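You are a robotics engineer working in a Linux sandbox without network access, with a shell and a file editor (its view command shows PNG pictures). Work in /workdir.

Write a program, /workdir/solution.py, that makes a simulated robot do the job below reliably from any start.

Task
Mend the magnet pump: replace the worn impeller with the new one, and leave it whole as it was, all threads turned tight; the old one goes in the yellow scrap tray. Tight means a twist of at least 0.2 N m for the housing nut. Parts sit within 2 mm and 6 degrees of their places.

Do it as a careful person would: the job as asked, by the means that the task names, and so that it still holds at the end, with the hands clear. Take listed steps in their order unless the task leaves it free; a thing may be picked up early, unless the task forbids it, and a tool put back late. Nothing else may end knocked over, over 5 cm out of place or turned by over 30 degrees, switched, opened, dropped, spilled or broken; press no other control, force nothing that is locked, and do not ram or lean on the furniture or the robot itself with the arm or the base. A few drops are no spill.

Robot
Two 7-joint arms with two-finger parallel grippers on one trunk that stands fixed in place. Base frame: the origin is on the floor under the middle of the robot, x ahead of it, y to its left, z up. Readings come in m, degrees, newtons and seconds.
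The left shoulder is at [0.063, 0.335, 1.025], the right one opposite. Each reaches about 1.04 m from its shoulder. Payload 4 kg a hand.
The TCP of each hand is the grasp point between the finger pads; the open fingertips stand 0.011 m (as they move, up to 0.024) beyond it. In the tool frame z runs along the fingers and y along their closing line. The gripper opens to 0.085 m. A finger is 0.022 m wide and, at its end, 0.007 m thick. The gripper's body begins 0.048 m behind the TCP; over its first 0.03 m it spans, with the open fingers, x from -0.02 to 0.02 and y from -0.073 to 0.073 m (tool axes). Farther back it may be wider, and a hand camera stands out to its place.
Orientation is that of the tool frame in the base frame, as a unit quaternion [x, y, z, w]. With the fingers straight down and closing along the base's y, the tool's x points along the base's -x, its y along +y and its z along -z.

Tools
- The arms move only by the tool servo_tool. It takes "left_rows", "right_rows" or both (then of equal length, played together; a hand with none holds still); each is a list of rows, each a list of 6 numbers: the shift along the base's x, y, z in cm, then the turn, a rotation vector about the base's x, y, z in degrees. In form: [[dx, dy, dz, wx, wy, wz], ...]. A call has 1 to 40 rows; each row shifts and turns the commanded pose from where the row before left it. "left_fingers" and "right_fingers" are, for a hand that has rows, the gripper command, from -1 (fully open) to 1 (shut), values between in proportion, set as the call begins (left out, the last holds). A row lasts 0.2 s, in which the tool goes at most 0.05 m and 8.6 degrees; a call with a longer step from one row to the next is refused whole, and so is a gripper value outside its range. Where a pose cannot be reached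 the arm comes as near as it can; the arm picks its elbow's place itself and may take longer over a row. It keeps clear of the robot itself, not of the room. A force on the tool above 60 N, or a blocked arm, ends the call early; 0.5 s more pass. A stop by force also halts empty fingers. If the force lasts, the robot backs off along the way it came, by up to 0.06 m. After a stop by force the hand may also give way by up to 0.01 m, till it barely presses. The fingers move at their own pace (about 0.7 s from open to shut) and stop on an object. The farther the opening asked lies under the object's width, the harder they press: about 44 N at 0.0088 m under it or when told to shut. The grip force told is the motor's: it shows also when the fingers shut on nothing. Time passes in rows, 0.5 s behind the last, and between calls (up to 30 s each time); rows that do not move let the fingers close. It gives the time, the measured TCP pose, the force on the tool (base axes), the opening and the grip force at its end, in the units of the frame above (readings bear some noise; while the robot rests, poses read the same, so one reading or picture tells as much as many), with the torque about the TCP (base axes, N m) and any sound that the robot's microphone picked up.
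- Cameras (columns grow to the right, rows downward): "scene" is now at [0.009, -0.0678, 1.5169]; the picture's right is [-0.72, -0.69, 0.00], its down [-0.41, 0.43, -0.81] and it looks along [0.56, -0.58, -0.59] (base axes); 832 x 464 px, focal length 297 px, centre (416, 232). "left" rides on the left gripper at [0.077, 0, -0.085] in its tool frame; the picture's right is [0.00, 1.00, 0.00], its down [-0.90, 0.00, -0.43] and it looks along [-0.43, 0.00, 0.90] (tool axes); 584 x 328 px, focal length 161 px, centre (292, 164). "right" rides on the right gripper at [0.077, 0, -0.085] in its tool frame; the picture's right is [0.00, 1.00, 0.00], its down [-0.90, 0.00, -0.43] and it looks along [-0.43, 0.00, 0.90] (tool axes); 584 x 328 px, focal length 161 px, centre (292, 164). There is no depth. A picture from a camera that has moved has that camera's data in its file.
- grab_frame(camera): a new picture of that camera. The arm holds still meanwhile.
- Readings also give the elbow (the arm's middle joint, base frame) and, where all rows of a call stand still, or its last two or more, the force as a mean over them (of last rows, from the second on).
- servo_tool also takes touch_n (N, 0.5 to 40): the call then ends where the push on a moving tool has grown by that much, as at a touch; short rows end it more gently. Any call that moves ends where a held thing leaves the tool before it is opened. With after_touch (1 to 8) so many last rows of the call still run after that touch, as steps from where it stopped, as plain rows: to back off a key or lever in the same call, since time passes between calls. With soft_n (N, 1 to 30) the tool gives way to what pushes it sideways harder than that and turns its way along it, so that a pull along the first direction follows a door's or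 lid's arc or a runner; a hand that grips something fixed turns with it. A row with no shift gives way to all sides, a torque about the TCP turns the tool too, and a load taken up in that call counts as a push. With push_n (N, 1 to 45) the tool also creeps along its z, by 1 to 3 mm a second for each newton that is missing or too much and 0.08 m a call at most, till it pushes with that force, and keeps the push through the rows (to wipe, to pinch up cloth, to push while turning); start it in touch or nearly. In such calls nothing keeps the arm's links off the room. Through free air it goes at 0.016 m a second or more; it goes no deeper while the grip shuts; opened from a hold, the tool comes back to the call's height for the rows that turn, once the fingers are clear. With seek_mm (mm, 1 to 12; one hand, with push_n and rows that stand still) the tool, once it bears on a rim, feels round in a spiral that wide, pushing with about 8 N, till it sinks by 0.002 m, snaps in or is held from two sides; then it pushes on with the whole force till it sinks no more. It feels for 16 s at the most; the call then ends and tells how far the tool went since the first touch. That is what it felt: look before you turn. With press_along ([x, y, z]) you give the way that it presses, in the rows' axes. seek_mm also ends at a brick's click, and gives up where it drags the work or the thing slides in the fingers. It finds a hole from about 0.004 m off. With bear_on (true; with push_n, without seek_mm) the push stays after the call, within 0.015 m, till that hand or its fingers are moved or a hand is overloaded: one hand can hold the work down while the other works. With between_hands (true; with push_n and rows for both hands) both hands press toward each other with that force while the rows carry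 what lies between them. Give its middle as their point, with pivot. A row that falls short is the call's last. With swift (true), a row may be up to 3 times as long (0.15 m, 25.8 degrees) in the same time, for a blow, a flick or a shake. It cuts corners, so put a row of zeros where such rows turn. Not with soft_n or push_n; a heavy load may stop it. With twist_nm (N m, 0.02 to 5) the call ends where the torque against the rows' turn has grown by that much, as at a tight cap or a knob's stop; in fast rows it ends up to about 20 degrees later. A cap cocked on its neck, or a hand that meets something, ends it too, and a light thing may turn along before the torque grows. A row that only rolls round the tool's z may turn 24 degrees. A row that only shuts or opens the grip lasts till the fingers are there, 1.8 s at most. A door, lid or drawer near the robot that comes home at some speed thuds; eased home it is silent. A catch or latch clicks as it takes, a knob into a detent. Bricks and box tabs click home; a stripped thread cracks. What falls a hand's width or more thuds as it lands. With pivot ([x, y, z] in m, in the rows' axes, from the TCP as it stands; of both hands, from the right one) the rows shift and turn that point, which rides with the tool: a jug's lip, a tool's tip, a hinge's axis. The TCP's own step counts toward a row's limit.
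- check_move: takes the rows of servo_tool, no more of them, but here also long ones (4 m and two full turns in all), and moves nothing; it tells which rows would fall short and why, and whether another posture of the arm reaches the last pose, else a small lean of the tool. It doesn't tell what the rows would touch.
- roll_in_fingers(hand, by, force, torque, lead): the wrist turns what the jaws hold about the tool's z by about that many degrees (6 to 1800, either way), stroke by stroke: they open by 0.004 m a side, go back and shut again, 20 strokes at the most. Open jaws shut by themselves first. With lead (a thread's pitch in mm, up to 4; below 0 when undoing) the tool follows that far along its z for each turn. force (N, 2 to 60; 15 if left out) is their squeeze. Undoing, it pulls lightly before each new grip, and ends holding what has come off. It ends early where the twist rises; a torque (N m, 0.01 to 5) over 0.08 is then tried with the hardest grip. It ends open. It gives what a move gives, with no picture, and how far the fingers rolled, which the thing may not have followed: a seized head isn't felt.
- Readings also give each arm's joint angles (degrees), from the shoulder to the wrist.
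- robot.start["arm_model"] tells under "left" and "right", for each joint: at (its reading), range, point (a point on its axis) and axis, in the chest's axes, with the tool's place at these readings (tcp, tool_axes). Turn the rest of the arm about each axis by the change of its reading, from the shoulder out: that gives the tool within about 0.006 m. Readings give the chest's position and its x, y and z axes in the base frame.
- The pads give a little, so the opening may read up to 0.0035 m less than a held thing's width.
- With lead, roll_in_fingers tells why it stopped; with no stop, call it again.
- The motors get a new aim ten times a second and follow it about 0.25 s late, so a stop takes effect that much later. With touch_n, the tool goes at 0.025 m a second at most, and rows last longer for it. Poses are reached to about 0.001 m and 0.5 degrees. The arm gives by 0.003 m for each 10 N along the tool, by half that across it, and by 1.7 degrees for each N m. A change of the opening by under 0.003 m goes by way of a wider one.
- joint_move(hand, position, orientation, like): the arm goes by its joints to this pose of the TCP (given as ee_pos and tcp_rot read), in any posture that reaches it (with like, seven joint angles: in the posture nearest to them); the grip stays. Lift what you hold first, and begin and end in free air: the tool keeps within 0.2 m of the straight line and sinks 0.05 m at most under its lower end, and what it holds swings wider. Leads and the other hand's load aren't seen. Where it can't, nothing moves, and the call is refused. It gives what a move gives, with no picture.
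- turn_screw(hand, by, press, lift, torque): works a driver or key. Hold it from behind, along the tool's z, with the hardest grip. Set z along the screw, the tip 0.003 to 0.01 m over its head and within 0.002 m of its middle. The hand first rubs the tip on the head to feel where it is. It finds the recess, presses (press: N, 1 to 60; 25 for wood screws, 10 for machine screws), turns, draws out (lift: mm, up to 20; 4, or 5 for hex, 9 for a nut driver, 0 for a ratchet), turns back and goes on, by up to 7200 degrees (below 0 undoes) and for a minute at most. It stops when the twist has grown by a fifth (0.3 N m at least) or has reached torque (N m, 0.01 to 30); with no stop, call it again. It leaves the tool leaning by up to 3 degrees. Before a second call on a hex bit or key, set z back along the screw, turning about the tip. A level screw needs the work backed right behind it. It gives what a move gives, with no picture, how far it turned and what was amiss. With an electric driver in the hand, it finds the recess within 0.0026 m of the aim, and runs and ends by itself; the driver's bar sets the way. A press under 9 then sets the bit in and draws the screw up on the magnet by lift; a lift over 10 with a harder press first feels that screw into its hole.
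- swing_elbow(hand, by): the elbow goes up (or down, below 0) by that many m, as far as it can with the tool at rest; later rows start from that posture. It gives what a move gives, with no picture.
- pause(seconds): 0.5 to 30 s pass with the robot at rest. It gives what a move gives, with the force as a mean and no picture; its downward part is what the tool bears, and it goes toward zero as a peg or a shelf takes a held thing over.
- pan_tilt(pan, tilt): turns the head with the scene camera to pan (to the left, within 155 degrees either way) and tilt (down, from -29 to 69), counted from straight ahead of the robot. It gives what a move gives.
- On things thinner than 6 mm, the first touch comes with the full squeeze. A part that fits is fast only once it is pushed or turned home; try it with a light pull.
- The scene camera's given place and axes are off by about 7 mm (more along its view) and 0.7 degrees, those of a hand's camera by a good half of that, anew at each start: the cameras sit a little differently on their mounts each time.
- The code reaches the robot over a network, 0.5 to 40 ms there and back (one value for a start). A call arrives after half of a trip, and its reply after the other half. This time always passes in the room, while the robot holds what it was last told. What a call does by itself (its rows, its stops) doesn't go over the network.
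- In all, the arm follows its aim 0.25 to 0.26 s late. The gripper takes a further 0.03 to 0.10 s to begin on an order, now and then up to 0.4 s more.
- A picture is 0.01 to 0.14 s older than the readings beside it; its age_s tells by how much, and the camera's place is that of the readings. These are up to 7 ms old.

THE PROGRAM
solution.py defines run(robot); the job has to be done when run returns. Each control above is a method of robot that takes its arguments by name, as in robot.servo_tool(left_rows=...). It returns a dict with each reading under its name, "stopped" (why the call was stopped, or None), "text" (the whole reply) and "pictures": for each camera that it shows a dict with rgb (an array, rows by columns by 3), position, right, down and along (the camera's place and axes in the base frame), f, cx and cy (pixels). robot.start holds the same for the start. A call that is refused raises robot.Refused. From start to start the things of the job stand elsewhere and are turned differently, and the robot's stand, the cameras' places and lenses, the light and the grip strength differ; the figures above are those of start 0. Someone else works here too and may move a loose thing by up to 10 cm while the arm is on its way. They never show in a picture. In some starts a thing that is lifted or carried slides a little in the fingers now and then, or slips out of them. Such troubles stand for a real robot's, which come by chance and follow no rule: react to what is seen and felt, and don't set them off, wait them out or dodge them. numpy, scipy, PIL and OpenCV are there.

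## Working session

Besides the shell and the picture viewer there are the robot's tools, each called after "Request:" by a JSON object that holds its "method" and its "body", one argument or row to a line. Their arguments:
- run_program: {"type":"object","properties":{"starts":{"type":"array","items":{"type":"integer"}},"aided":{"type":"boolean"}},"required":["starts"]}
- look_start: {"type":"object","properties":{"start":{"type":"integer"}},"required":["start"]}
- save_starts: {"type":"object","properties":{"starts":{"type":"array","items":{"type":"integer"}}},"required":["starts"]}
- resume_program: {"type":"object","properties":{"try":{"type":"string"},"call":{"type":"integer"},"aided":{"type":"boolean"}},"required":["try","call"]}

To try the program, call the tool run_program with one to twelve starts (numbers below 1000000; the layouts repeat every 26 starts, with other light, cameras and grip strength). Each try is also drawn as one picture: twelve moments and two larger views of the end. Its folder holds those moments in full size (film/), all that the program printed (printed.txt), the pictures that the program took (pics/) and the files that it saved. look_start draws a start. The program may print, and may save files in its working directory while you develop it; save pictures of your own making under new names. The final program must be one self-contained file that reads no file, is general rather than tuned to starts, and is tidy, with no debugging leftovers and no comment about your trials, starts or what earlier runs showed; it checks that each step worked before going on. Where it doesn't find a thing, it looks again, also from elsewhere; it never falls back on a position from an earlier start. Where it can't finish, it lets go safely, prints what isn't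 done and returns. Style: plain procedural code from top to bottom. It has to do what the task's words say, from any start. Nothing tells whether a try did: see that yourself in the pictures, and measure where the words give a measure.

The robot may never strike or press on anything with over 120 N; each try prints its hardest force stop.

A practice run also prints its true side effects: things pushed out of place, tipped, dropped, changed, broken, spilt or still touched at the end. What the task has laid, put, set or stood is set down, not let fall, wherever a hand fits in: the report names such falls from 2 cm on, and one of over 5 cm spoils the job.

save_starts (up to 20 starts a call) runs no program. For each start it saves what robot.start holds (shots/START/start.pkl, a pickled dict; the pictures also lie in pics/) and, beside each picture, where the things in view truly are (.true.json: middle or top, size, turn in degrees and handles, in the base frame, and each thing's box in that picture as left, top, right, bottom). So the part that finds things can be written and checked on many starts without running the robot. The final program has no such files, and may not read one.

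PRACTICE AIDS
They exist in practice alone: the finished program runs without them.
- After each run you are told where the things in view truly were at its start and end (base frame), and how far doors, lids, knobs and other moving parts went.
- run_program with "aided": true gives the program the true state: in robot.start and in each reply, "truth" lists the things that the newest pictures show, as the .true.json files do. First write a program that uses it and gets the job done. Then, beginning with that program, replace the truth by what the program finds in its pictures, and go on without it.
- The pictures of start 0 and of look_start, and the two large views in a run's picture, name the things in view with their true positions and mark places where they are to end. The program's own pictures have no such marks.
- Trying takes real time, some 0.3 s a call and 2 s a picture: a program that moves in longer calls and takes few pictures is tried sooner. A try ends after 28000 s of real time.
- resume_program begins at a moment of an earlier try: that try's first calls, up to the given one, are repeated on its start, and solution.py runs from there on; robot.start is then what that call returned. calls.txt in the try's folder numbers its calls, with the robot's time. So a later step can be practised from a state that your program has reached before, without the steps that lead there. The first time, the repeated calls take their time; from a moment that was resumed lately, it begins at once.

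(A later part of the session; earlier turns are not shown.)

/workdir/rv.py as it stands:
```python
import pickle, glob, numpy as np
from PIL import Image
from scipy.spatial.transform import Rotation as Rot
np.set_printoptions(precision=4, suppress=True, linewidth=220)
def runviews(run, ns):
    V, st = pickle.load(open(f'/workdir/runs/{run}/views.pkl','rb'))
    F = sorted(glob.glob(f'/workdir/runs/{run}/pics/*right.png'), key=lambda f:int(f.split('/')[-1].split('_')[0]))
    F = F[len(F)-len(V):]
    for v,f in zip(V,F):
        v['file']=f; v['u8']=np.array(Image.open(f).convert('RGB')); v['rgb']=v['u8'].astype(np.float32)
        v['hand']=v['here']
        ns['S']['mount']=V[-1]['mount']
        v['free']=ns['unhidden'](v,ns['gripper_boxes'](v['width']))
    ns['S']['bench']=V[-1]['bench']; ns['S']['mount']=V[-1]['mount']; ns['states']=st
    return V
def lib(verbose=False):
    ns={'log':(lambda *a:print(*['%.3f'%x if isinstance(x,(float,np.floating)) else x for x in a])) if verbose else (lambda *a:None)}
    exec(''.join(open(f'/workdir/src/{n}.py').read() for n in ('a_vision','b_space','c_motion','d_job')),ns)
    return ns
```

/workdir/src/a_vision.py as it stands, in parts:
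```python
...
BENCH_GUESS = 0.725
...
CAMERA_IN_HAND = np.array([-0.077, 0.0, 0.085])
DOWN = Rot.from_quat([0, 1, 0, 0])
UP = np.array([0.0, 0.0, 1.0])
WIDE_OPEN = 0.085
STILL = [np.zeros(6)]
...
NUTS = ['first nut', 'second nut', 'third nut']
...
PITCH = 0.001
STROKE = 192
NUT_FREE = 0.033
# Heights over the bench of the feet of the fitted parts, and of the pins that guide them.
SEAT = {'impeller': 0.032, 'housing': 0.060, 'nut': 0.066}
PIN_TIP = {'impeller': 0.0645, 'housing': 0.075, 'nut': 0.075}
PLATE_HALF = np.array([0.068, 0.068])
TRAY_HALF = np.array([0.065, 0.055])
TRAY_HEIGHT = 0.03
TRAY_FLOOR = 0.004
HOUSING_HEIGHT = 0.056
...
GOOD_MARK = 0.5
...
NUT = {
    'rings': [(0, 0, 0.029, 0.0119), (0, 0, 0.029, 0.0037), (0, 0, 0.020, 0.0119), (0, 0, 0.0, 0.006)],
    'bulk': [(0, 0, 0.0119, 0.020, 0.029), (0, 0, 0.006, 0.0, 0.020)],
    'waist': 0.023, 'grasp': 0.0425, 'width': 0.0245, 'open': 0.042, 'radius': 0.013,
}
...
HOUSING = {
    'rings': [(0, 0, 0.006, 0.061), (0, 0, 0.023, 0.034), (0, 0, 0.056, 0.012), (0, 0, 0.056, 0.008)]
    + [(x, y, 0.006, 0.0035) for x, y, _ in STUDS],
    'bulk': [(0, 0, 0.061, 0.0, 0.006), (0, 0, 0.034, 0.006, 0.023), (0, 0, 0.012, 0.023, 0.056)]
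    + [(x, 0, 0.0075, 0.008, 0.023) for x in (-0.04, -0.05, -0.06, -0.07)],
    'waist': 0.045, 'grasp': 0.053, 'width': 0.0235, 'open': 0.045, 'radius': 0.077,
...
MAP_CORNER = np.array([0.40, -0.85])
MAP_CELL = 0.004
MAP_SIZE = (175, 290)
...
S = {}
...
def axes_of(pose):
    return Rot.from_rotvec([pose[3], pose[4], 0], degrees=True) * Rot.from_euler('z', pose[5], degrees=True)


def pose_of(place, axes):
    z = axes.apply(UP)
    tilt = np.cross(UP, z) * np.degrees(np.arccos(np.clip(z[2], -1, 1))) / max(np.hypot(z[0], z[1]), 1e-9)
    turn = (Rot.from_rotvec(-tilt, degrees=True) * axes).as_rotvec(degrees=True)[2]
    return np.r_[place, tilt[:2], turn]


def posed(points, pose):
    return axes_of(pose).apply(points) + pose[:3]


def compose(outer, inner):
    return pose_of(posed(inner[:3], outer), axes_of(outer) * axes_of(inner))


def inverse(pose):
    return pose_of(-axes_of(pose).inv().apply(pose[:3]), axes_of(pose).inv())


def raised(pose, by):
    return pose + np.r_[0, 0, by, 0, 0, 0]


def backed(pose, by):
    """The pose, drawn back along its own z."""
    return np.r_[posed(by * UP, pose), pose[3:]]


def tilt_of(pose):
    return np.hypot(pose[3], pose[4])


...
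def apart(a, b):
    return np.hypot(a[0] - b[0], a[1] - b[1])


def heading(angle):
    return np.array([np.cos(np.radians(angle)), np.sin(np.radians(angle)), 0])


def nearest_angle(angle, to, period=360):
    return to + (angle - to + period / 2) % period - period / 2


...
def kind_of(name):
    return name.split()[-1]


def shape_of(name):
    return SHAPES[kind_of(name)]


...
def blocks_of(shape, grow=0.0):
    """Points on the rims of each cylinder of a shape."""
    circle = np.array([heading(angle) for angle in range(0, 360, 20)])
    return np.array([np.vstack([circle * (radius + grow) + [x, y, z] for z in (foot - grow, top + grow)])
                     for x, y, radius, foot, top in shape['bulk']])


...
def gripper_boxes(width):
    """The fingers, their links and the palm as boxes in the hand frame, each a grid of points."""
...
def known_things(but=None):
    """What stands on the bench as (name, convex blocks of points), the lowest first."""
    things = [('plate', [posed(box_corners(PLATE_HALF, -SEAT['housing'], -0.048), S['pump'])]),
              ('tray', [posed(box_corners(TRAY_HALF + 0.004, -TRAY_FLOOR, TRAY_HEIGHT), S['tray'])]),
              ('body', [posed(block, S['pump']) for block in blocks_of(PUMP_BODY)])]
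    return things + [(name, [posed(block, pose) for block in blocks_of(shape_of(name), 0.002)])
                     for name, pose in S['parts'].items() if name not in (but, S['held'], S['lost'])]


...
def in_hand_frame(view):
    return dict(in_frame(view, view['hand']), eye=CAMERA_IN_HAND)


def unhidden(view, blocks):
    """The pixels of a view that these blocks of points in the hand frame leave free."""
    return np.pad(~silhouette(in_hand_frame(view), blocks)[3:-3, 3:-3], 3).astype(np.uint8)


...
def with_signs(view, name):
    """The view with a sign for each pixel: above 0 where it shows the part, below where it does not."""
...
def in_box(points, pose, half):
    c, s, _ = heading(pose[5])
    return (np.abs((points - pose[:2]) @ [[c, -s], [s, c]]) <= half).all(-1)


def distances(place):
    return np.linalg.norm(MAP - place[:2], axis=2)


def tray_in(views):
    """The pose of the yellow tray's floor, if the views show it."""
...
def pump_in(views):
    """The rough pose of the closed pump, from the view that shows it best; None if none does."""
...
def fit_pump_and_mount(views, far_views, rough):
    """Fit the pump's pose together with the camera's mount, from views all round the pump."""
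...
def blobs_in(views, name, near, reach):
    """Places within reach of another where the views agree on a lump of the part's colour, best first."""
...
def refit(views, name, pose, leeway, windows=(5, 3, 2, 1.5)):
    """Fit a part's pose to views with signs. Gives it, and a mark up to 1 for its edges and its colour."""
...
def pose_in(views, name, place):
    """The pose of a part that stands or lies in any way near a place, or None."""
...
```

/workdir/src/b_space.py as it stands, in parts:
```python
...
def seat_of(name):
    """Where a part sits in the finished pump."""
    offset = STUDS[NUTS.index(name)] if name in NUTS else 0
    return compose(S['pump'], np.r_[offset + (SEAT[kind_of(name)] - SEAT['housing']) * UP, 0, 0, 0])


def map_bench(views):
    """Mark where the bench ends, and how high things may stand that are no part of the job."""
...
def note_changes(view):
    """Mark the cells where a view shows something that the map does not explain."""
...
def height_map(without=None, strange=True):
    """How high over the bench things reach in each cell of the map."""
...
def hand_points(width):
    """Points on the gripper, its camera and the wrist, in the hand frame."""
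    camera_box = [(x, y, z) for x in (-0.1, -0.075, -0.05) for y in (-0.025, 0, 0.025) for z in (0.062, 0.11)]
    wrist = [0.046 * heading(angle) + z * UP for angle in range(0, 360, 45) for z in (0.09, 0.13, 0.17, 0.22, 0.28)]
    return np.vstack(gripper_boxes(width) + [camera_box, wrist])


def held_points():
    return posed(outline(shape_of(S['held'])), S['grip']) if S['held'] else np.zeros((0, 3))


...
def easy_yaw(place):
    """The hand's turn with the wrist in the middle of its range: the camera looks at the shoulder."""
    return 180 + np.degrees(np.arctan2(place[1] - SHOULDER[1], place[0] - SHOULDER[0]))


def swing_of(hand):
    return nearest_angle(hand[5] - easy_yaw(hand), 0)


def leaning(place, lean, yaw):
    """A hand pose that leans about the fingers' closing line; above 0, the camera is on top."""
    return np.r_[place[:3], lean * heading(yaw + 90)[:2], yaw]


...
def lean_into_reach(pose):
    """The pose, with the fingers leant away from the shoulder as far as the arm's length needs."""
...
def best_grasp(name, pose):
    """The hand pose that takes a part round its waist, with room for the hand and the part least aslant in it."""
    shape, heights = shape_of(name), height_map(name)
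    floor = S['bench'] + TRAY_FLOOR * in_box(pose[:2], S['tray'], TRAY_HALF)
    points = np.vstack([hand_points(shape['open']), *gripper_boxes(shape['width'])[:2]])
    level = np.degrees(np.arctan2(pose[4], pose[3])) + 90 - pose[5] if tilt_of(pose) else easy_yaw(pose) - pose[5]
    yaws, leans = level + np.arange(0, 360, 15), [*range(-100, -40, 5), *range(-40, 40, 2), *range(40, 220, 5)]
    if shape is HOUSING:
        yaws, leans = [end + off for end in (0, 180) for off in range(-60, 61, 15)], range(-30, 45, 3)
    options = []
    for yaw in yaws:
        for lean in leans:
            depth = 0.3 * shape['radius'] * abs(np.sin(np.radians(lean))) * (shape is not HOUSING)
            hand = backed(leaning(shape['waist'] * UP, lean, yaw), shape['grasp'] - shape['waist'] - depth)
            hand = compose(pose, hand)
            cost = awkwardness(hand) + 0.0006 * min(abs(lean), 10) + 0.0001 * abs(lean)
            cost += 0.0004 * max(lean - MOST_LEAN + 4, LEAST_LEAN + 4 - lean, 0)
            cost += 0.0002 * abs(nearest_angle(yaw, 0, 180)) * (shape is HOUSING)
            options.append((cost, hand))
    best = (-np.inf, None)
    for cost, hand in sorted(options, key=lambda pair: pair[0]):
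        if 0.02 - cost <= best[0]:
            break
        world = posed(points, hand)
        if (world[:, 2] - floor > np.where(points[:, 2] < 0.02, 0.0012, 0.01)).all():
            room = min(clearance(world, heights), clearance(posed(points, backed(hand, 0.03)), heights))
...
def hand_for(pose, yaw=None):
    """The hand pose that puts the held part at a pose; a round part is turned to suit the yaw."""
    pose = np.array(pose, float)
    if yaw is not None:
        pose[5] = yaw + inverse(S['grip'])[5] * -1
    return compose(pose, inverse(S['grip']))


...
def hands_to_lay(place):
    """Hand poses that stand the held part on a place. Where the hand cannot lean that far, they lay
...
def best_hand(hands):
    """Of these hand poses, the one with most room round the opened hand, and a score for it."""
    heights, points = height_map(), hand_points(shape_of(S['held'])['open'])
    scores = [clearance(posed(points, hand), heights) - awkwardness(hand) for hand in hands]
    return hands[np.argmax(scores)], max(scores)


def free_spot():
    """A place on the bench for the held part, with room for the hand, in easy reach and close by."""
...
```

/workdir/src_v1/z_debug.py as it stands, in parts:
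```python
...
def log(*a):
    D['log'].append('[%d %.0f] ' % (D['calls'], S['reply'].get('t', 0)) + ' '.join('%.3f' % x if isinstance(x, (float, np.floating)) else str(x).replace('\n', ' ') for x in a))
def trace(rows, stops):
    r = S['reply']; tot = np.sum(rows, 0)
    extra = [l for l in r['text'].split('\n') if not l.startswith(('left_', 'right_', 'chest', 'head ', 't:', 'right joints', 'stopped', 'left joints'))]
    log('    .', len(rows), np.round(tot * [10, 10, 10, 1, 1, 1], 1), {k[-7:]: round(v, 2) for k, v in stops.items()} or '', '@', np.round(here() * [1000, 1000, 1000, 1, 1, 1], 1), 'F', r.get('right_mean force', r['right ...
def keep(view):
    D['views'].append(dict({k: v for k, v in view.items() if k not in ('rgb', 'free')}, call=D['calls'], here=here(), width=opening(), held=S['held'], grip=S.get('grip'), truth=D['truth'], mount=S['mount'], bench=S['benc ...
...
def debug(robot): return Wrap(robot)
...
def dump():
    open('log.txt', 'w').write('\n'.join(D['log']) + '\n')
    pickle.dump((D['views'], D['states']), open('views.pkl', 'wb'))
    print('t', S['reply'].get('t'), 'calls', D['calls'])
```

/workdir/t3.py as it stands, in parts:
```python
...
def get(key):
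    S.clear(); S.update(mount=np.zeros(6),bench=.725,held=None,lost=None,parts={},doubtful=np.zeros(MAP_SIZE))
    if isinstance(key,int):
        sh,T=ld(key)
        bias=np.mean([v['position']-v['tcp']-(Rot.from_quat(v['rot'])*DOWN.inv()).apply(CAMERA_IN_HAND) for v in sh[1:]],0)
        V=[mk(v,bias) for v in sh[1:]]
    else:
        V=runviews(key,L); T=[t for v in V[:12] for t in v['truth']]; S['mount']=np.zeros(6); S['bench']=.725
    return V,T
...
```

```bash
cd /workdir && cat > src/c_motion.py <<'E'

# ---------------------------------------------------------------- motion

class Mishap(Exception):
    """Something went wrong that another try may put right."""


def as_hand(pose):
    """The pose, with its turn counted the way the wrist goes."""
    return np.r_[pose[:5], easy_yaw(pose) + swing_of(pose)]


def here():
    return as_hand(pose_of(S['reply']['right_ee_pos'], Rot.from_quat(S['reply']['right_tcp_rot']) * DOWN.inv()))


def held_pose():
    return compose(here(), S['grip'])


def opening():
    return S['reply']['right_gripper_width']


def holds(name):
    return abs(opening() - shape_of(name)['width']) < 0.005


def upward_force():
    return S['reply'].get('right_mean force', S['reply']['right_contact_force'])[2]


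def lose(name, trouble):
    """Give up knowing where a part is, and begin the step anew."""
    S['lost'].add(name)
    raise Mishap(f'the {name} {trouble}')


def servo(robot, rows, width=None, **stops):
    """Play rows on the right arm, with the fingers sent to a width; tells if it was stopped."""
    if width is not None:
        stops['right_fingers'] = float(np.clip(1 - 2 * width / WIDE_OPEN, -1, 1))
    rows = np.array(rows, float).tolist()
    for first in range(0, len(rows), 40):
        S['reply'] = robot.servo_tool(right_rows=rows[first:first + 40], **stops)
        trace(rows[first:first + 40], stops) #D
        name = S['held']
        if name and ('left the tool' in str(S['reply']['stopped']) or not holds(name)):
            S['parts'][name], S['held'] = held_pose(), None
            lose(name, 'slipped out of the fingers')
        if S['reply']['stopped']:
            return True
    return False


def rows_along(path, step=0.04):
    rows = []
    for start, end in zip(path, path[1:]):
        count = max(np.linalg.norm((end - start)[:3]) / step, np.linalg.norm((end - start)[3:]) / 8, 1)
        poses = np.linspace(start, end, int(np.ceil(count)) + 1)
        rows += [np.r_[100 * (b - a)[:3], (axes_of(b) * axes_of(a).inv()).as_rotvec(degrees=True)]
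                 for a, b in zip(poses, poses[1:])]
    return rows


def roll_rows(angle, per_row=24):
    """Rows that turn the hand about the fingers, anticlockwise as seen from above."""
    count = int(np.ceil(abs(angle) / per_row))
    return [np.r_[0, 0, 0, axes_of(here()).apply(UP) * angle / count]] * count


def rise_row(by):
    return [np.r_[0, 0, 100 * by, 0, 0, 0]]


def move(robot, pose, width=None, step=0.04, **stops):
    return servo(robot, rows_along([here(), as_hand(pose)], step), width, **stops)


def rise(robot, by, **stops):
    return move(robot, lean_into_reach(raised(here(), by)), **stops)


def settle(robot, pose, within=0.0004):
    """Close in on a pose that the hand has all but reached."""
    for _ in range(5):
        error = as_hand(pose) - here()
        if apart(pose, here()) < within and abs(error[2]) < 0.0008 and np.abs(error[3:]).max() < 0.6:
            return
        move(robot, here() + error * (0.7 if np.abs(error[:3]).max() < 0.002 else 1))


def feel_down(robot, depth, touch=2.5, step=0.001):
    """Lower the hand till it touches something; tells whether it did."""
    count = int(np.ceil(depth / step))
    return servo(robot, rise_row(-depth / count) * count, touch_n=touch)


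def set_fingers(robot, width):
    servo(robot, STILL * 3, width)


def safe_level(way, width):
    """The least height of the TCP at which the hand and its load pass over everything on a way."""
    level = max(pose[2] for pose in way)
    if 'strange' not in S:
        return level
    heights = S['bench'] + ndimage.maximum_filter(height_map(), 7)
    points = np.vstack([hand_points(width), held_points()])
    for pose in way:
        world = posed(points, lean_into_reach(np.r_[pose[:2], level, pose[3:]]))
        cells = np.clip(np.round((world[:, :2] - MAP_CORNER) / MAP_CELL).astype(int), 0, np.array(MAP_SIZE) - 1)
        level += max((heights[tuple(cells.T)] - world[:, 2]).max() + 0.015, 0)
    return level


def travel(robot, goal, width=None):
    """Rise as far as the things on the way need, cross over, and come down to the goal."""
    start, goal = here(), as_hand(lean_into_reach(goal))
    way = np.linspace(start, goal, int(max(apart(start, goal) / 0.02, np.linalg.norm((goal - start)[3:]) / 4)) + 2)
    level = way[:, 2] = safe_level(way, max(opening(), width or 0))
    way = [lean_into_reach(pose) for pose in way]
    rows = rows_along([start, way[0]]) + STILL * int(level > start[2] + 0.004)
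    rows += rows_along(way[:-1:2] + way[-1:], 0.045) + STILL * int(level > goal[2] + 0.004)
    if servo(robot, rows + rows_along([way[-1], goal]) + STILL, width):
        raise Mishap('the arm met something on its way')
    if np.linalg.norm((here() - goal)[:3]) > 0.01 or np.abs(here() - goal)[3:].max() > 5:
        raise Mishap('the arm did not get where it was sent')


def ready_arm(robot):
    """Give the right arm an elbow-up posture, high over the bench's front edge."""
    orientation = (axes_of([0, 0, 0, 0, 0, 170]) * DOWN).as_quat().tolist()
    S['reply'] = robot.joint_move(hand='right', position=[0.52, -0.55, S['bench'] + 0.255], orientation=orientation,
                                  like=[-25, 30, 0, 80, 0, 70, 10])


def look(robot):
    picture = robot.grab_frame(camera='right')['pictures']['right']
    # The camera's stated place and the TCP's reading disagree by a small constant shift.
    S['shifts'].append(picture['position'] - posed(CAMERA_IN_HAND, here()))
    view = {'rgb': picture['rgb'].astype(np.float32), 'eye': picture['position'] - np.mean(S['shifts'], axis=0),
            'axes': np.array([picture['right'], picture['down'], picture['along']]).T, 'hand': here(),
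            'f': picture['f'], 'centre': np.array([picture['cx'], picture['cy']]) - 0.5}
    load = [posed(block, S['grip']) for block in blocks_of(shape_of(S['held']), 0.006)] if S['held'] else []
    view['free'] = unhidden(view, gripper_boxes(opening()) + load)
    keep(view) #D
    if 'strange' in S:
        note_changes(view)
    return view


def viewpoint(place, swing, height, past=0.0, tilt=0.0):
    """A hand pose past a place, so that the camera is more over it; tilt turns its look more downward."""
    yaw = easy_yaw(place) + swing
    return leaning(np.r_[(place[:3] + past * heading(yaw))[:2], S['bench'] + height], tilt, yaw)


def look_from(robot, pose, width=None):
    travel(robot, np.r_[pose[:2], safe_level([pose], max(opening(), width or 0)), pose[3:]], width)
    return look(robot)
E
cat > src/d_job.py <<'E'

# ---------------------------------------------------------------- finding things

def sweep(robot, shift=0.0):
    """Views of the whole bench before the right arm."""
    stops = [(0.52, y, 0) for y in (-0.55, -0.27, 0)] + [(0.68, y, 15) for y in (0, -0.27, -0.55)]
    return [look_from(robot, leaning([x - abs(shift) / 3, y + shift, S['bench'] + 0.255], lean, 180))
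            for x, y, lean in stops]


def circle(robot, place, height):
    """Views of a place from three sides."""
    swings = (110, 0, -110) if swing_of(here()) > 0 else (-110, 0, 110)
    return [look_from(robot, viewpoint(place, swing, height, -0.015), WIDE_OPEN) for swing in swings]


def survey(robot):
    """Find the pump, the tray and the new impeller, and measure how the camera sits on the hand."""
    views, rough = [], None
    for shift in (0, 0.12, -0.12):
        views += sweep(robot, shift)
        for some in (views[-3:], views[-6:-3]):
            rough = pump_in(some) if rough is None else rough
        if rough is not None:
            break
    else:
        raise RuntimeError('the pump was not found')
    rounds = ((45, 0.215, 0.03, 0), (135, 0.15, 0.03, 0), (45, 0.15, 0.03, 0), (0, 0.145, 0.06, 28),
              (-45, 0.15, 0.03, 0), (-135, 0.15, 0.03, 0))
    close = [look_from(robot, viewpoint(rough, *figures)) for figures in rounds]
    S['pump'], quality = fit_pump_and_mount(close, views, rough)
    log('pump', S['pump'], quality, S['mount'] * 1000) #D
    if quality < 0.55:
        raise Mishap('the pump could not be measured')
    S['bench'] = S['pump'][2] - SEAT['housing']
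    S['parts'] = {name: seat_of(name) for name in ['worn impeller', 'housing'] + NUTS}
    S['tray'] = tray_in(views)
    if S['tray'] is None:
        S['tray'] = sweep_for_tray(robot)
    map_bench(views)
    search(robot, 'new impeller', views)
    map_bench(views)


def sweep_for_tray(robot):
    for shift in (0.05, 0.15, -0.12):
        tray = tray_in(sweep(robot, shift))
        if tray is not None:
            return tray
    raise RuntimeError('the scrap tray was not found')


def find_tray(robot):
    """Look where the tray stands now; what lies in it has gone along with it."""
    views, tray = [], None
    for swing in (0, -70, 70):
        views.append(look_from(robot, viewpoint(S['tray'], swing, 0.2, 0.08, 10)))
        tray = tray_in(views)
        if tray is not None:
            break
    tray = sweep_for_tray(robot) if tray is None else tray
    if apart(tray, S['tray']) > 0.01:
        S['doubtful'][:] = 0
        S['lost'] |= {name for name in S['parts'] if in_tray(name)}
    S['tray'] = tray


def in_tray(name):
    waist = posed(shape_of(name)['waist'] * UP, S['parts'][name])
    return in_box(waist[:2], S['tray'], TRAY_HALF - 0.012) and waist[2] < S['bench'] + 0.05


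def settled(name, pose):
    """The pose, made exact where the part stands upright on a level that is known."""
    seat = seat_of(name)
    levels = [S['bench'] + TRAY_FLOOR * in_box(pose[:2], S['tray'], TRAY_HALF)] + [seat[2]] * int(apart(pose, seat) < 0.003)
    for level in levels:
        if tilt_of(pose) < 7 and abs(pose[2] - level) < 0.003:
            waist = posed(shape_of(name)['waist'] * UP, pose)
            return np.r_[waist[:2], level, 0, 0, pose[5]]
    return pose


def search(robot, name, views=None):
    """Find a loose part however it lies: round the place where it was last, then all over the bench."""
    last = S['parts'].get(name, S['pump'])
    log('SEARCH', name, last) #D
    S['lost'].add(name)
    views = views or circle(robot, last, 0.2)
    for shift in (0, 0.1, -0.1, None):
        for place in blobs_in(views, name, last, np.inf)[:3]:
            pose = pose_in(circle(robot, place, place[2] - S['bench'] + 0.09), name, place)
            if pose is not None:
                S['parts'][name] = settled(name, pose)
                log('found', name, S['parts'][name], true_pose(name, pose)) #D
                S['lost'].remove(name)
                S['doubtful'][:] = 0
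                return
        if shift is not None:
            views = sweep(robot, shift)
            tray = tray_in(views)
            S['tray'] = S['tray'] if tray is None else tray
    raise RuntimeError(f'the {name} was not found')


def look_again(robot, name):
    """Check from where the hand is that a part has not moved; gives its pose as now seen, or None."""
    known = S['parts'][name]
    leeway = (0.003, 0.003, 0.0003, 3, 3, 3) if tilt_of(known) else (0.003, 0.003, 0, 0, 0, 0)
    pose, mark = refit([with_signs(look(robot), name)], name, known, leeway)
    log('  again', name, (pose - known) * [1000, 1000, 1000, 1, 1, 1], mark) #D
    return pose if mark > GOOD_MARK and apart(pose, known) < 0.007 else None


def height_over_seat(robot, name):
    """How high over its seat the camera finds a part that is on its pins."""
    view, seat = with_signs(look(robot), name), seat_of(name)
    fits = [refit([view], name, raised(seat, lift), (0.0001, 0.0001, 0.002, 0.3, 0.3, 0)) for lift in (0, 0.004, 0.008)]
    pose, mark = max(fits, key=lambda pair: pair[1])
    log('  over seat', name, (pose - seat) * [1000, 1000, 1000, 1, 1, 1], mark) #D
    if mark < GOOD_MARK - 0.1:
        lose(name, 'is not in its place')
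    return pose[2] - seat[2]


# ---------------------------------------------------------------- handling

def look_at_grip(robot):
    """Measure how the held part sits between the fingers, for it may have slid."""
    shape, view = shape_of(S['held']), look(robot)
    view = in_hand_frame(dict(view, free=unhidden(view, gripper_boxes(opening()))))
    S['grip'] = grip_in(view, shape, S['grip'])


def let_go(robot):
    name = S['held']
    S['parts'][name], S['held'] = settled(name, held_pose()), None
    set_fingers(robot, shape_of(name)['width'] + 0.012)
    rise(robot, 0.04)


def pick_up(robot, name):
    """Take a part however it lies, looking again at each stage of the approach, and lift it a little."""
    shape, known = shape_of(name), S['parts'][name]
    grasp = best_grasp(name, known)
    log('grasp', name, grasp, swing_of(grasp)) #D
    travel(robot, backed(grasp, 0.045), shape['open'])
    pose = look_again(robot, name)
    if pose is None:
        lose(name, 'is not where it was')
    S['parts'][name], grasp = pose, compose(pose, compose(inverse(known), grasp))
    move(robot, lean_into_reach(backed(grasp, 0.035)))
    if move(robot, grasp, touch_n=4, step=0.005) and np.linalg.norm((here() - grasp)[:3]) > 0.003:
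        lose(name, 'could not be reached')
    pose = look_again(robot, name)
    if pose is None or apart(pose, S['parts'][name]) > 0.004:
        lose(name, 'is not where it was')
    settle(robot, grasp)
    servo(robot, STILL * 4, 0)
    if not holds(name):
        set_fingers(robot, shape['open'])
        lose(name, 'was not gripped well')
    S['held'], S['grip'] = name, compose(inverse(here()), S['parts'][name]) * [1, 0, 1, 1, 1, 1]
    look_at_grip(robot) #D
    if rise(robot, 0.02, touch_n=15, step=0.005):
        let_go(robot)
        lose(name, 'is stuck')
    look_at_grip(robot)


def lower_and_let_go(robot, place):
    """Feel the held part down onto a level place, and leave it there."""
    name, hand = S['held'], best_hand(hands_to_lay(place))[0]
    move(robot, lean_into_reach(np.r_[hand[:2], here()[2], hand[3:]]))
    touched = move(robot, raised(hand, 0.007), touch_n=4, step=0.005)
    if touched and here()[2] > hand[2] + 0.014:
        S['doubtful'][distances(place) < 0.05] = HOUSING_HEIGHT
        raise Mishap(f'something is in the way of the {name}')
    if not touched and not feel_down(robot, 0.02):
        raise Mishap(f'the {name} found nothing to stand on')
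    log('set down', name, (here() - as_hand(hand)) * [1000, 1000, 1000, 1, 1, 1], held_pose()) #D
    S['grip'][:3] += axes_of(here()).inv().apply(UP) * (hand[2] - here()[2])
    let_go(robot)
    if tilt_of(S['parts'][name]):
        search(robot, name)


def put_aside(robot):
    """Put the held part on a free spot of the bench."""
    for _ in range(5):
        spot = free_spot()
        travel(robot, raised(best_hand(hands_to_lay(spot))[0], HOUSING_HEIGHT + 0.01))
        look_at_grip(robot)
        if not S['doubtful'][distances(spot) < shape_of(S['held'])['radius'] + 0.02].any():
            break
    lower_and_let_go(robot, spot)


def fetch(robot, name):
    """End holding a part in line with the fingers; one that is not is stood up and taken again."""
    for _ in range(5):
        if S['held']:
            put_aside(robot)
        pick_up(robot, name)
        if tilt_of(S['grip']) < 7:
            return
    raise RuntimeError(f'the {name} could not be stood up')


def probe(robot, name, yaw, offset):
    """Try the held part on its pins, shifted by an offset in the hand's axes; gives how far it sinks."""
    tip = raised(seat_of(name), PIN_TIP[kind_of(name)] - SEAT[kind_of(name)])
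    if apart(held_pose(), tip) > 0.008:
        travel(robot, hand_for(raised(tip, 0.016), yaw))
    elif held_pose()[2] < tip[2] + 0.004:
        move(robot, raised(here(), tip[2] + 0.006 - held_pose()[2]))
    look_at_grip(robot)
    if name in NUTS:
        S['grip'][3:5] = 0
    tip[:3] += axes_of(hand_for(tip, yaw)).apply(offset)
    settle(robot, hand_for(raised(tip, 0.004), yaw))
    feel_down(robot, 0.013)
    log('probe', name, offset[:2] * 1000, (held_pose() - tip) * [1000, 1000, 1000, 1, 1, 1]) #D
    return tip[2] - held_pose()[2]


def put_in(robot, name):
    """Fetch the impeller or the housing and press it home in the pump."""
    fetch(robot, name)
    seat = seat_of(name)
    yaw = None if name == 'housing' else best_hand(hands_to_lay(seat))[0][5]
    if not any(probe(robot, name, yaw, offset) > 0.005 for offset in PROBES):
        raise Mishap(f'the {name} does not go on')
    feel_down(robot, held_pose()[2] - seat[2] + 0.006, touch=8, step=0.002)
    felt = held_pose()[2] - seat[2]
    log('home', name, (held_pose() - seat) * [1000, 1000, 1000, 1, 1, 1]) #D
    let_go(robot)
    S['parts'][name] = seat
    if min(height_over_seat(robot, name), felt) > 0.0015:
        lose(name, 'does not go home')


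# ---------------------------------------------------------------- nuts

def on_stud(name):
    pose, seat = S['parts'][name], seat_of(name)
    return not S['held'] and apart(pose, seat) < 0.004 and tilt_of(pose) < 15 and pose[2] < seat[2] + 0.009


def over_stud(name, lift, swing):
    """The hand pose round a nut that is unscrewed by lift, turned by swing from the easy yaw."""
    seat = seat_of(name)
    return np.r_[seat[:3] + (NUT['grasp'] + np.clip(lift, 0, THREAD)) * UP, 0, 0, easy_yaw(seat) + swing]


def reach_round_nut(robot, name, lift, swing):
    pose = over_stud(name, lift, swing)
    travel(robot, raised(pose, 0.016), NUT_FREE)
    settle(robot, raised(pose, 0.016), 0.001)
    if move(robot, pose, touch_n=5, step=0.004) and here()[2] > pose[2] + 0.003:
        raise Mishap(f'the fingers do not get round the {name}')
    settle(robot, pose)


def wind_back(robot, pose):
    """Let go of the nut and turn the hand back round it for the next stroke."""
    start = here()
    servo(robot, STILL * 2 + [np.r_[70 * (pose - start)[:3], 0, 0, 0]] + roll_rows(pose[5] - start[5]), NUT_FREE)
    settle(robot, pose, 0.0008)


def pull_is_held(robot, force):
    """Pull lightly on the nut; tells whether the thread holds it, and then eases off again."""
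    for pulls in range(1, 5):
        servo(robot, rise_row(0.0015) + STILL * 3)
        if upward_force() < -force:
            servo(robot, rise_row(-0.0015 * pulls))
            return True
    return False


def unscrew(robot, name):
    """Turn a nut off its stud and end holding it."""
    lift = S['parts'][name][2] - seat_of(name)[2]
    reach_round_nut(robot, name, lift, -STROKE / 2)
    for _ in range(30):
        servo(robot, STILL * 2 + roll_rows(STROKE) + rise_row(0.002) + STILL * 3, 0)
        lift = min(lift + PITCH * STROKE / 360, THREAD)
        S['parts'][name] = raised(seat_of(name), lift)
        if not holds(name):
            lose(name, 'is not between the fingers')
        if upward_force() > -2.5 and not pull_is_held(robot, 2.5):
            S['held'], S['grip'] = name, np.r_[0, 0, -NUT['grasp'], 0, 0, 0]
            log('off', name, lift) #D
            rise(robot, 0.008)
            look_at_grip(robot)
            return
        wind_back(robot, over_stud(name, lift, -STROKE / 2))
    raise RuntimeError(f'the {name} does not come off')


def start_nut(robot, name):
    """Set the held nut on its stud and turn it till the thread holds it."""
    yaw, least = easy_yaw(seat_of(name)) + STROKE / 2, np.inf
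    for offset in PROBES:
        sunk = probe(robot, name, yaw, offset)
        least = min(least, sunk)
        if min(0.001, least + 0.0015) < sunk < 0.007:
            foot = np.r_[seat_of(name)[:2], held_pose()[2] - 0.001, 0, 0, 0]
            way = [as_hand(hand_for(foot, yaw - turn)) for turn in np.linspace(0, STROKE, 26)]
            servo(robot, rows_along([np.r_[way[0][:2], here()[2], way[0][3:]]] + way))
            if pull_is_held(robot, 5):
                S['held'], S['parts'][name] = None, raised(seat_of(name), THREAD)
                return
            log('  no thread') #D
            rise(robot, 0.004)
    raise Mishap(f'the {name} does not catch its thread')


def screw_on(robot, name):
    """Fetch a nut, start it on its stud and run it down till it is snug."""
    if on_stud(name):
        unscrew(robot, name)
    fetch(robot, name)
    start_nut(robot, name)
    for stroke in range(1, 20):
        wind_back(robot, over_stud(name, THREAD - stroke * PITCH * STROKE / 360, STROKE / 2))
        snug = servo(robot, STILL * 2 + roll_rows(-STROKE), 0.02, twist_nm=0.12)
        if not holds(name):
            lose(name, 'is not between the fingers')
        if snug and stroke > 7:
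            break
    log('snug', name, stroke) #D
    set_fingers(robot, NUT_FREE)
    move(robot, raised(here(), 0.016))
    lift = height_over_seat(robot, name)
    S['parts'][name] = raised(seat_of(name), lift)
    if not snug or lift > 0.002:
        raise Mishap(f'the {name} does not run down')


def tighten(robot, name):
    """Turn a nut on in small steps till the wrist feels the twist that makes it tight."""
    for _ in range(4):
        reach_round_nut(robot, name, 0, 60)
        idle = S['reply']['right_ft_torque'][2]
        set_fingers(robot, 0)
        twists = [0]
        while holds(name) and len(twists) < 30 and min(twists[-2:]) < TIGHT:
            servo(robot, (roll_rows(-4, 2) if twists[-1] < TIGHT else []) + STILL * 2)
            twists.append(S['reply']['right_ft_torque'][2] - idle)
        log('twists', name, np.round(twists, 2)) #D
        set_fingers(robot, NUT_FREE)
        move(robot, raised(here(), 0.016))
        if min(twists[-2:]) >= TIGHT:
            return
    raise RuntimeError(f'the {name} does not get tight')


# ---------------------------------------------------------------- the job

def take_off(robot, name):
    """Take a nut or the housing off the pump and put it aside."""
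    if name in NUTS and on_stud(name):
        unscrew(robot, name)
    elif not S['held']:
        pick_up(robot, name)
    put_aside(robot)


def scrap(robot, name):
    """Set the worn impeller down in the tray."""
    if not S['held']:
        find_tray(robot)
    fetch(robot, name)
    travel(robot, raised(best_hand(hands_to_lay(S['tray']))[0], TRAY_HEIGHT + 0.012))
    look_at_grip(robot)
    tray = tray_in([look(robot)])
    if tray is None or apart(tray, S['tray']) > 0.015:
        put_aside(robot)
        raise Mishap('the tray is not where it was')
    lower_and_let_go(robot, S['tray'])
    if look_again(robot, name) is None:
        search(robot, name)
    if not in_tray(name):
        raise Mishap(f'the {name} is not in the tray')


def check_scrap(robot, name):
    """See that the worn impeller still lies in the tray."""
    find_tray(robot)
    if name in S['lost'] or look_again(robot, name) is None:
        search(robot, name)
    if not in_tray(name):
        scrap(robot, name)


def back_off(robot):
    """Get clear after a mishap, and find what has been lost."""
    if not S['held'] and opening() > 0.005:
        set_fingers(robot, min(opening() + 0.008, WIDE_OPEN))
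    for _ in range(3):
        rise(robot, 0.012)
    joints = S['reply']['right_joint angles']
    if abs(joints[4]) > 80 or joints[5] < 0 or abs(joints[2]) > 80:
        log('POSTURE', joints) #D
        rise(robot, S['bench'] + 0.3 - here()[2])
        ready_arm(robot)
    for name in sorted(S['lost']):
        search(robot, name)


def persist(robot, step, *name):
    """Carry out a step, beginning it anew after each mishap."""
    for attempt in range(10):
        try:
            if attempt:
                back_off(robot)
            mark(step.__name__, *name) #D
            return step(robot, *name)
        except Mishap as mishap:
            trouble = mishap
            print(f'Trying again: {mishap}.')
            log('MISHAP', mishap) #D
    raise RuntimeError(trouble)


def get_ready(robot):
    """Move the left hand out of the way and bring the right one over the bench."""
    aside = np.array([0.40, 0.40, 1.12]) - robot.start['left_ee_pos']
    robot.servo_tool(left_rows=[[*(100 * aside / 14), 0, 0, 0]] * 14)
    robot.pan_tilt(pan=-15, tilt=45) #D
    ready_arm(robot)


def mend(robot, steps):
    """Do the steps in their order, striking out each one that is done."""
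    get_ready(robot)
    while steps:
        persist(robot, *steps[0])
        steps.pop(0)


def withdraw(robot):
    """Put down whatever is still held, and take the hand away."""
    try:
        if S['held']:
            persist(robot, put_aside)
    except (RuntimeError, robot.Refused):
        if S['held']:
            feel_down(robot, 0.2, step=0.005)
            let_go(robot)
    set_fingers(robot, min(opening() + 0.008, WIDE_OPEN))
    rise(robot, max(S['bench'] + 0.25 - here()[2], 0))


def run(robot):
    robot = debug(robot) #D
    S.clear()
    S.update(reply=robot.start, mount=np.zeros(6), shifts=[], bench=BENCH_GUESS, held=None, parts={}, lost=set(),
             doubtful=np.zeros(MAP_SIZE))
    steps = [(survey,)] + [(take_off, name) for name in NUTS + ['housing']]
    steps += [(scrap, 'worn impeller'), (put_in, 'new impeller'), (put_in, 'housing')]
    steps += [(step, name) for step in (screw_on, tighten) for name in NUTS] + [(check_scrap, 'worn impeller')]
    try:
        mend(robot, steps)
        print('The pump is mended.')
    except (RuntimeError, robot.Refused) as trouble:
        print(f'Stopped: {trouble}. Not done:', ', '.join(' '.join([step.__name__, *name]) for step, *name in steps))
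        log('FAIL', repr(trouble)) #D
    except Exception: #D
        log('CRASH', traceback.format_exc()); print(traceback.format_exc()[-600:]) #D
    dump() #D
    withdraw(robot)
E
python3 - <<'E'
s=open('/workdir/src/a_vision.py').read()
s=s.replace("STROKE = 192\n","THREAD = 0.0065\nSTROKE = 192\nTIGHT = 0.32\n")
s=s.replace("PLATE_HALF =","""# Offsets in the hand's axes at which a part is tried on its pins.
PROBES = 0.001 * np.array([(0, 0, 0), (1.2, 0, 0), (-1.2, 0, 0), (0, 0, 0), (0, 1.2, 0), (0, -1.2, 0), (2.4, 0, 0),
                           (-2.4, 0, 0), (0, 0, 0), (1.4, 1.4, 0), (-1.4, 1.4, 0), (-1.4, -1.4, 0), (1.4, -1.4, 0)])
PLATE_HALF =""")
s=s.replace("if name not in (but, S['held'], S['lost'])]","if name not in (but, S['held'], *S['lost'])]")
s+='''

def grip_in(view, shape, grip):
    """The pose of the held part, from a view in the hand frame and its pose as last known."""
    return grip
'''
open('/workdir/src/a_vision.py','w').write(s)
s=open('/workdir/src/b_space.py').read()
s=s.replace("yaw + inverse(S['grip'])[5] * -1","yaw - inverse(S['grip'])[5]")
s=s.replace("yaws, leans = [end + off for end in (0, 180) for off in range(-60, 61, 15)], range(-30, 45, 3)","yaws, leans = range(75, 286, 15), range(-30, 45, 3)")
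s=s.replace("0.0002 * abs(nearest_angle(yaw, 0, 180)) * (shape is HOUSING)","0.0001 * abs(yaw - 180) * (shape is HOUSING)")
open('/workdir/src/b_space.py','w').write(s)
E
sed -i "s/lost=None/lost=set()/" t3.py; python3 t3.py 2>&1 | grep -v '^tray\|^pump' | cut -c1-220
```

```text
0 true [ 0.86  -0.292  0.747] leaflet [1.067, -0.178, 0.858] -85.0
  blobs new impeller [(0.7, 0.262, 0.02, 0.89, 1.05), (0.864, -0.294, 0.028, 0.77, 1.02), (0.768, 0.254, 0.016, 0.72, 0.82), (0.508, 0.102, 0.048, 0.8, 0.61)]
1 true [ 0.63  -0.401  0.747] leaflet [0.997, -0.273, 0.858] -75.0
  blobs new impeller [(0.632, -0.402, 0.036, 0.97, 1.19), (0.928, -0.346, 0.028, 0.85, 1.05), (0.888, -0.106, 0.048, 0.94, 0.95), (0.9, -0.222, 0.032, 0.97, 0.94)]
2 true [0.712 0.01  0.747] leaflet [1.005, -0.122, 0.858] -85.0
  blobs new impeller [(0.924, -0.186, 0.032, 0.93, 1.17), (0.708, 0.006, 0.044, 0.84, 1.09), (0.912, -0.058, 0.04, 0.97, 1.03), (0.9, 0.042, 0.032, 0.75, 0.97)]
4 true [ 0.661 -0.02   0.747] leaflet [0.929, -0.148, 0.858] -99.0
  blobs new impeller [(0.66, -0.022, 0.04, 0.92, 1.18), (0.84, -0.186, 0.036, 0.81, 1.07), (0.836, 0.162, 0.036, 0.86, 1.05), (0.696, 0.29, 0.036, 0.8, 0.8)]
6 true [ 0.597 -0.377  0.747] leaflet [1.053, -0.192, 0.858] -86.0
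  blobs new impeller [(0.596, -0.378, 0.036, 0.97, 1.2), (0.696, 0.29, 0.04, 0.9, 0.83), (0.956, -0.122, 0.028, 0.63, 0.8), (0.964, -0.162, 0.02, 0.66, 0.8)]
7 true [ 0.57  -0.35   0.747] leaflet [0.995, -0.35, 0.858] -88.0
  blobs new impeller [(0.572, -0.354, 0.032, 0.87, 1.12), (0.7, 0.21, 0.024, 0.91, 1.07), (0.804, 0.21, 0.032, 0.83, 0.98), (0.916, -0.414, 0.028, 0.97, 0.96)]
9 true [ 0.767 -0.29   0.747] leaflet [0.98, -0.281, 0.858] -80.0
  blobs new impeller [(0.768, -0.29, 0.036, 0.98, 1.23), (0.832, 0.162, 0.028, 0.91, 1.1), (0.912, -0.35, 0.028, 0.98, 0.98), (0.692, 0.29, 0.04, 0.9, 0.82)]
11 true [ 0.778 -0.139  0.747] leaflet [1.004, -0.296, 0.858] -78.0
  blobs new impeller [(0.78, -0.138, 0.028, 0.92, 1.18), (0.932, -0.37, 0.028, 0.9, 1.13), (0.696, 0.21, 0.024, 0.95, 1.11), (0.804, 0.21, 0.032, 0.89, 1.05)]
13 true [ 0.595 -0.137  0.747] leaflet [0.939, -0.18, 0.858] -94.0
  blobs new impeller [(0.596, -0.134, 0.036, 0.94, 1.2), (0.86, -0.098, 0.036, 0.84, 1.03), (0.892, 0.018, 0.048, 0.91, 0.97), (0.848, -0.222, 0.032, 0.72, 0.97)]
20 true [ 0.776 -0.13   0.747] leaflet [0.954, -0.204, 0.858] -91.0
  blobs new impeller [(0.776, -0.13, 0.04, 0.96, 1.22), (0.692, 0.214, 0.024, 0.96, 1.11), (0.868, -0.258, 0.032, 0.8, 1.05), (0.804, 0.21, 0.032, 0.9, 1.05)]
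23 true [ 0.826 -0.206  0.747] leaflet [1.011, -0.302, 0.858] -90.0
  blobs new impeller [(0.828, -0.206, 0.036, 0.97, 1.24), (0.696, 0.258, 0.024, 0.95, 1.03), (0.928, -0.494, 0.024, 0.81, 1.0), (0.928, -0.13, 0.028, 0.97, 0.99)]
52 true [ 0.86  -0.292  0.747] leaflet [1.067, -0.178, 0.858] -85.0
  blobs new impeller [(0.86, -0.29, 0.036, 0.97, 1.22), (0.836, 0.126, 0.028, 0.96, 1.15), (0.692, 0.258, 0.024, 0.96, 1.11), (0.772, 0.25, 0.02, 0.79, 0.75)]
016_start3 true [ 0.714 -0.003  0.747] leaflet [0.946, -0.285, 0.858] -92.0
  blobs new impeller [(0.716, -0.006, 0.048, 0.94, 1.2), (0.832, 0.166, 0.028, 0.93, 1.12), (0.86, -0.474, 0.02, 0.81, 1.0), (0.864, -0.342, 0.04, 0.99, 0.87)]
016_start5 true [ 0.532 -0.323  0.747] leaflet [1.064, -0.17, 0.858] -90.0
  blobs new impeller [(0.836, 0.162, 0.024, 0.75, 0.94), (0.692, 0.29, 0.04, 0.92, 0.79), (0.508, 0.114, 0.048, 0.87, 0.58), (0.508, -0.134, 0.048, 0.83, 0.56)]
016_start8 true [ 0.608 -0.4    0.747] leaflet [1.018, -0.239, 0.858] -76.0
  blobs new impeller [(0.608, -0.398, 0.036, 0.97, 1.2), (0.924, -0.058, 0.048, 0.9, 0.97), (0.948, -0.31, 0.024, 0.81, 0.96), (0.836, 0.162, 0.028, 0.76, 0.96)]
016_start10 true [ 0.681 -0.056  0.747] leaflet [0.987, -0.178, 0.858] -99.0
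  blobs new impeller [(0.676, -0.054, 0.036, 0.8, 1.06), (0.9, -0.218, 0.028, 0.97, 1.0), (0.92, -0.006, 0.044, 0.93, 0.97), (0.872, -0.358, 0.024, 0.69, 0.92)]
016_start12 true [ 0.613 -0.527  0.747] leaflet [1.04, -0.335, 0.858] -86.0
  blobs new impeller [(0.616, -0.526, 0.036, 0.96, 1.18), (0.692, 0.214, 0.024, 0.96, 1.11), (0.804, 0.21, 0.028, 0.9, 1.05), (0.948, -0.154, 0.02, 0.87, 1.04)]
016_start14 true [0.698 0.003 0.747] leaflet [1.042, -0.152, 0.858] -86.0
  blobs new impeller [(0.696, 0.006, 0.04, 0.84, 1.09), (0.94, -0.062, 0.036, 0.81, 0.88), (0.696, 0.29, 0.04, 0.85, 0.83), (0.836, 0.162, 0.024, 0.63, 0.82)]
016_start15 true [ 0.624 -0.331  0.747] leaflet [0.987, -0.275, 0.858] -87.0
  blobs new impeller [(0.624, -0.33, 0.032, 0.93, 1.18), (0.912, -0.47, 0.02, 0.72, 0.91), (0.912, -0.338, 0.028, 0.98, 0.91), (0.916, -0.09, 0.04, 0.98, 0.84)]
016_start16 true [ 0.568 -0.232  0.747] leaflet [0.959, -0.194, 0.858] -81.0
  blobs new impeller [(0.568, -0.23, 0.036, 0.98, 1.23), (0.84, 0.13, 0.024, 0.94, 1.13), (0.692, 0.258, 0.024, 0.94, 1.1), (0.888, -0.266, 0.032, 0.94, 1.04)]
016_start17 true [ 0.622 -0.361  0.747] leaflet [0.976, -0.154, 0.858] -92.0
  blobs new impeller [(0.624, -0.362, 0.036, 0.95, 1.19), (0.888, -0.206, 0.036, 0.93, 1.17), (0.908, 0.026, 0.048, 0.9, 0.96), (0.9, -0.07, 0.048, 0.99, 0.88)]
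016_start18 true [ 0.587 -0.235  0.747] leaflet [0.982, -0.165, 0.858] -106.0
  blobs new impeller [(0.588, -0.234, 0.036, 0.97, 1.23), (0.888, -0.206, 0.048, 0.95, 1.01), (0.868, -0.338, 0.048, 0.76, 0.98), (0.928, -0.066, 0.032, 0.93, 0.91)]
016_start19 true [ 0.568 -0.286  0.747] leaflet [1.067, -0.258, 0.858] -93.0
  blobs new impeller [(0.568, -0.286, 0.032, 0.98, 1.24), (0.692, 0.21, 0.024, 0.95, 1.11), (0.836, 0.07, 0.024, 0.91, 1.11), (0.804, 0.21, 0.028, 0.93, 1.08)]
016_start21 true [ 0.701 -0.003  0.747] leaflet [0.96, -0.225, 0.858] -86.0
  blobs new impeller [(0.7, -0.006, 0.048, 0.79, 1.05), (0.88, -0.282, 0.028, 0.78, 1.02), (0.872, -0.178, 0.028, 0.82, 1.02), (0.884, -0.038, 0.048, 0.9, 0.92)]
```

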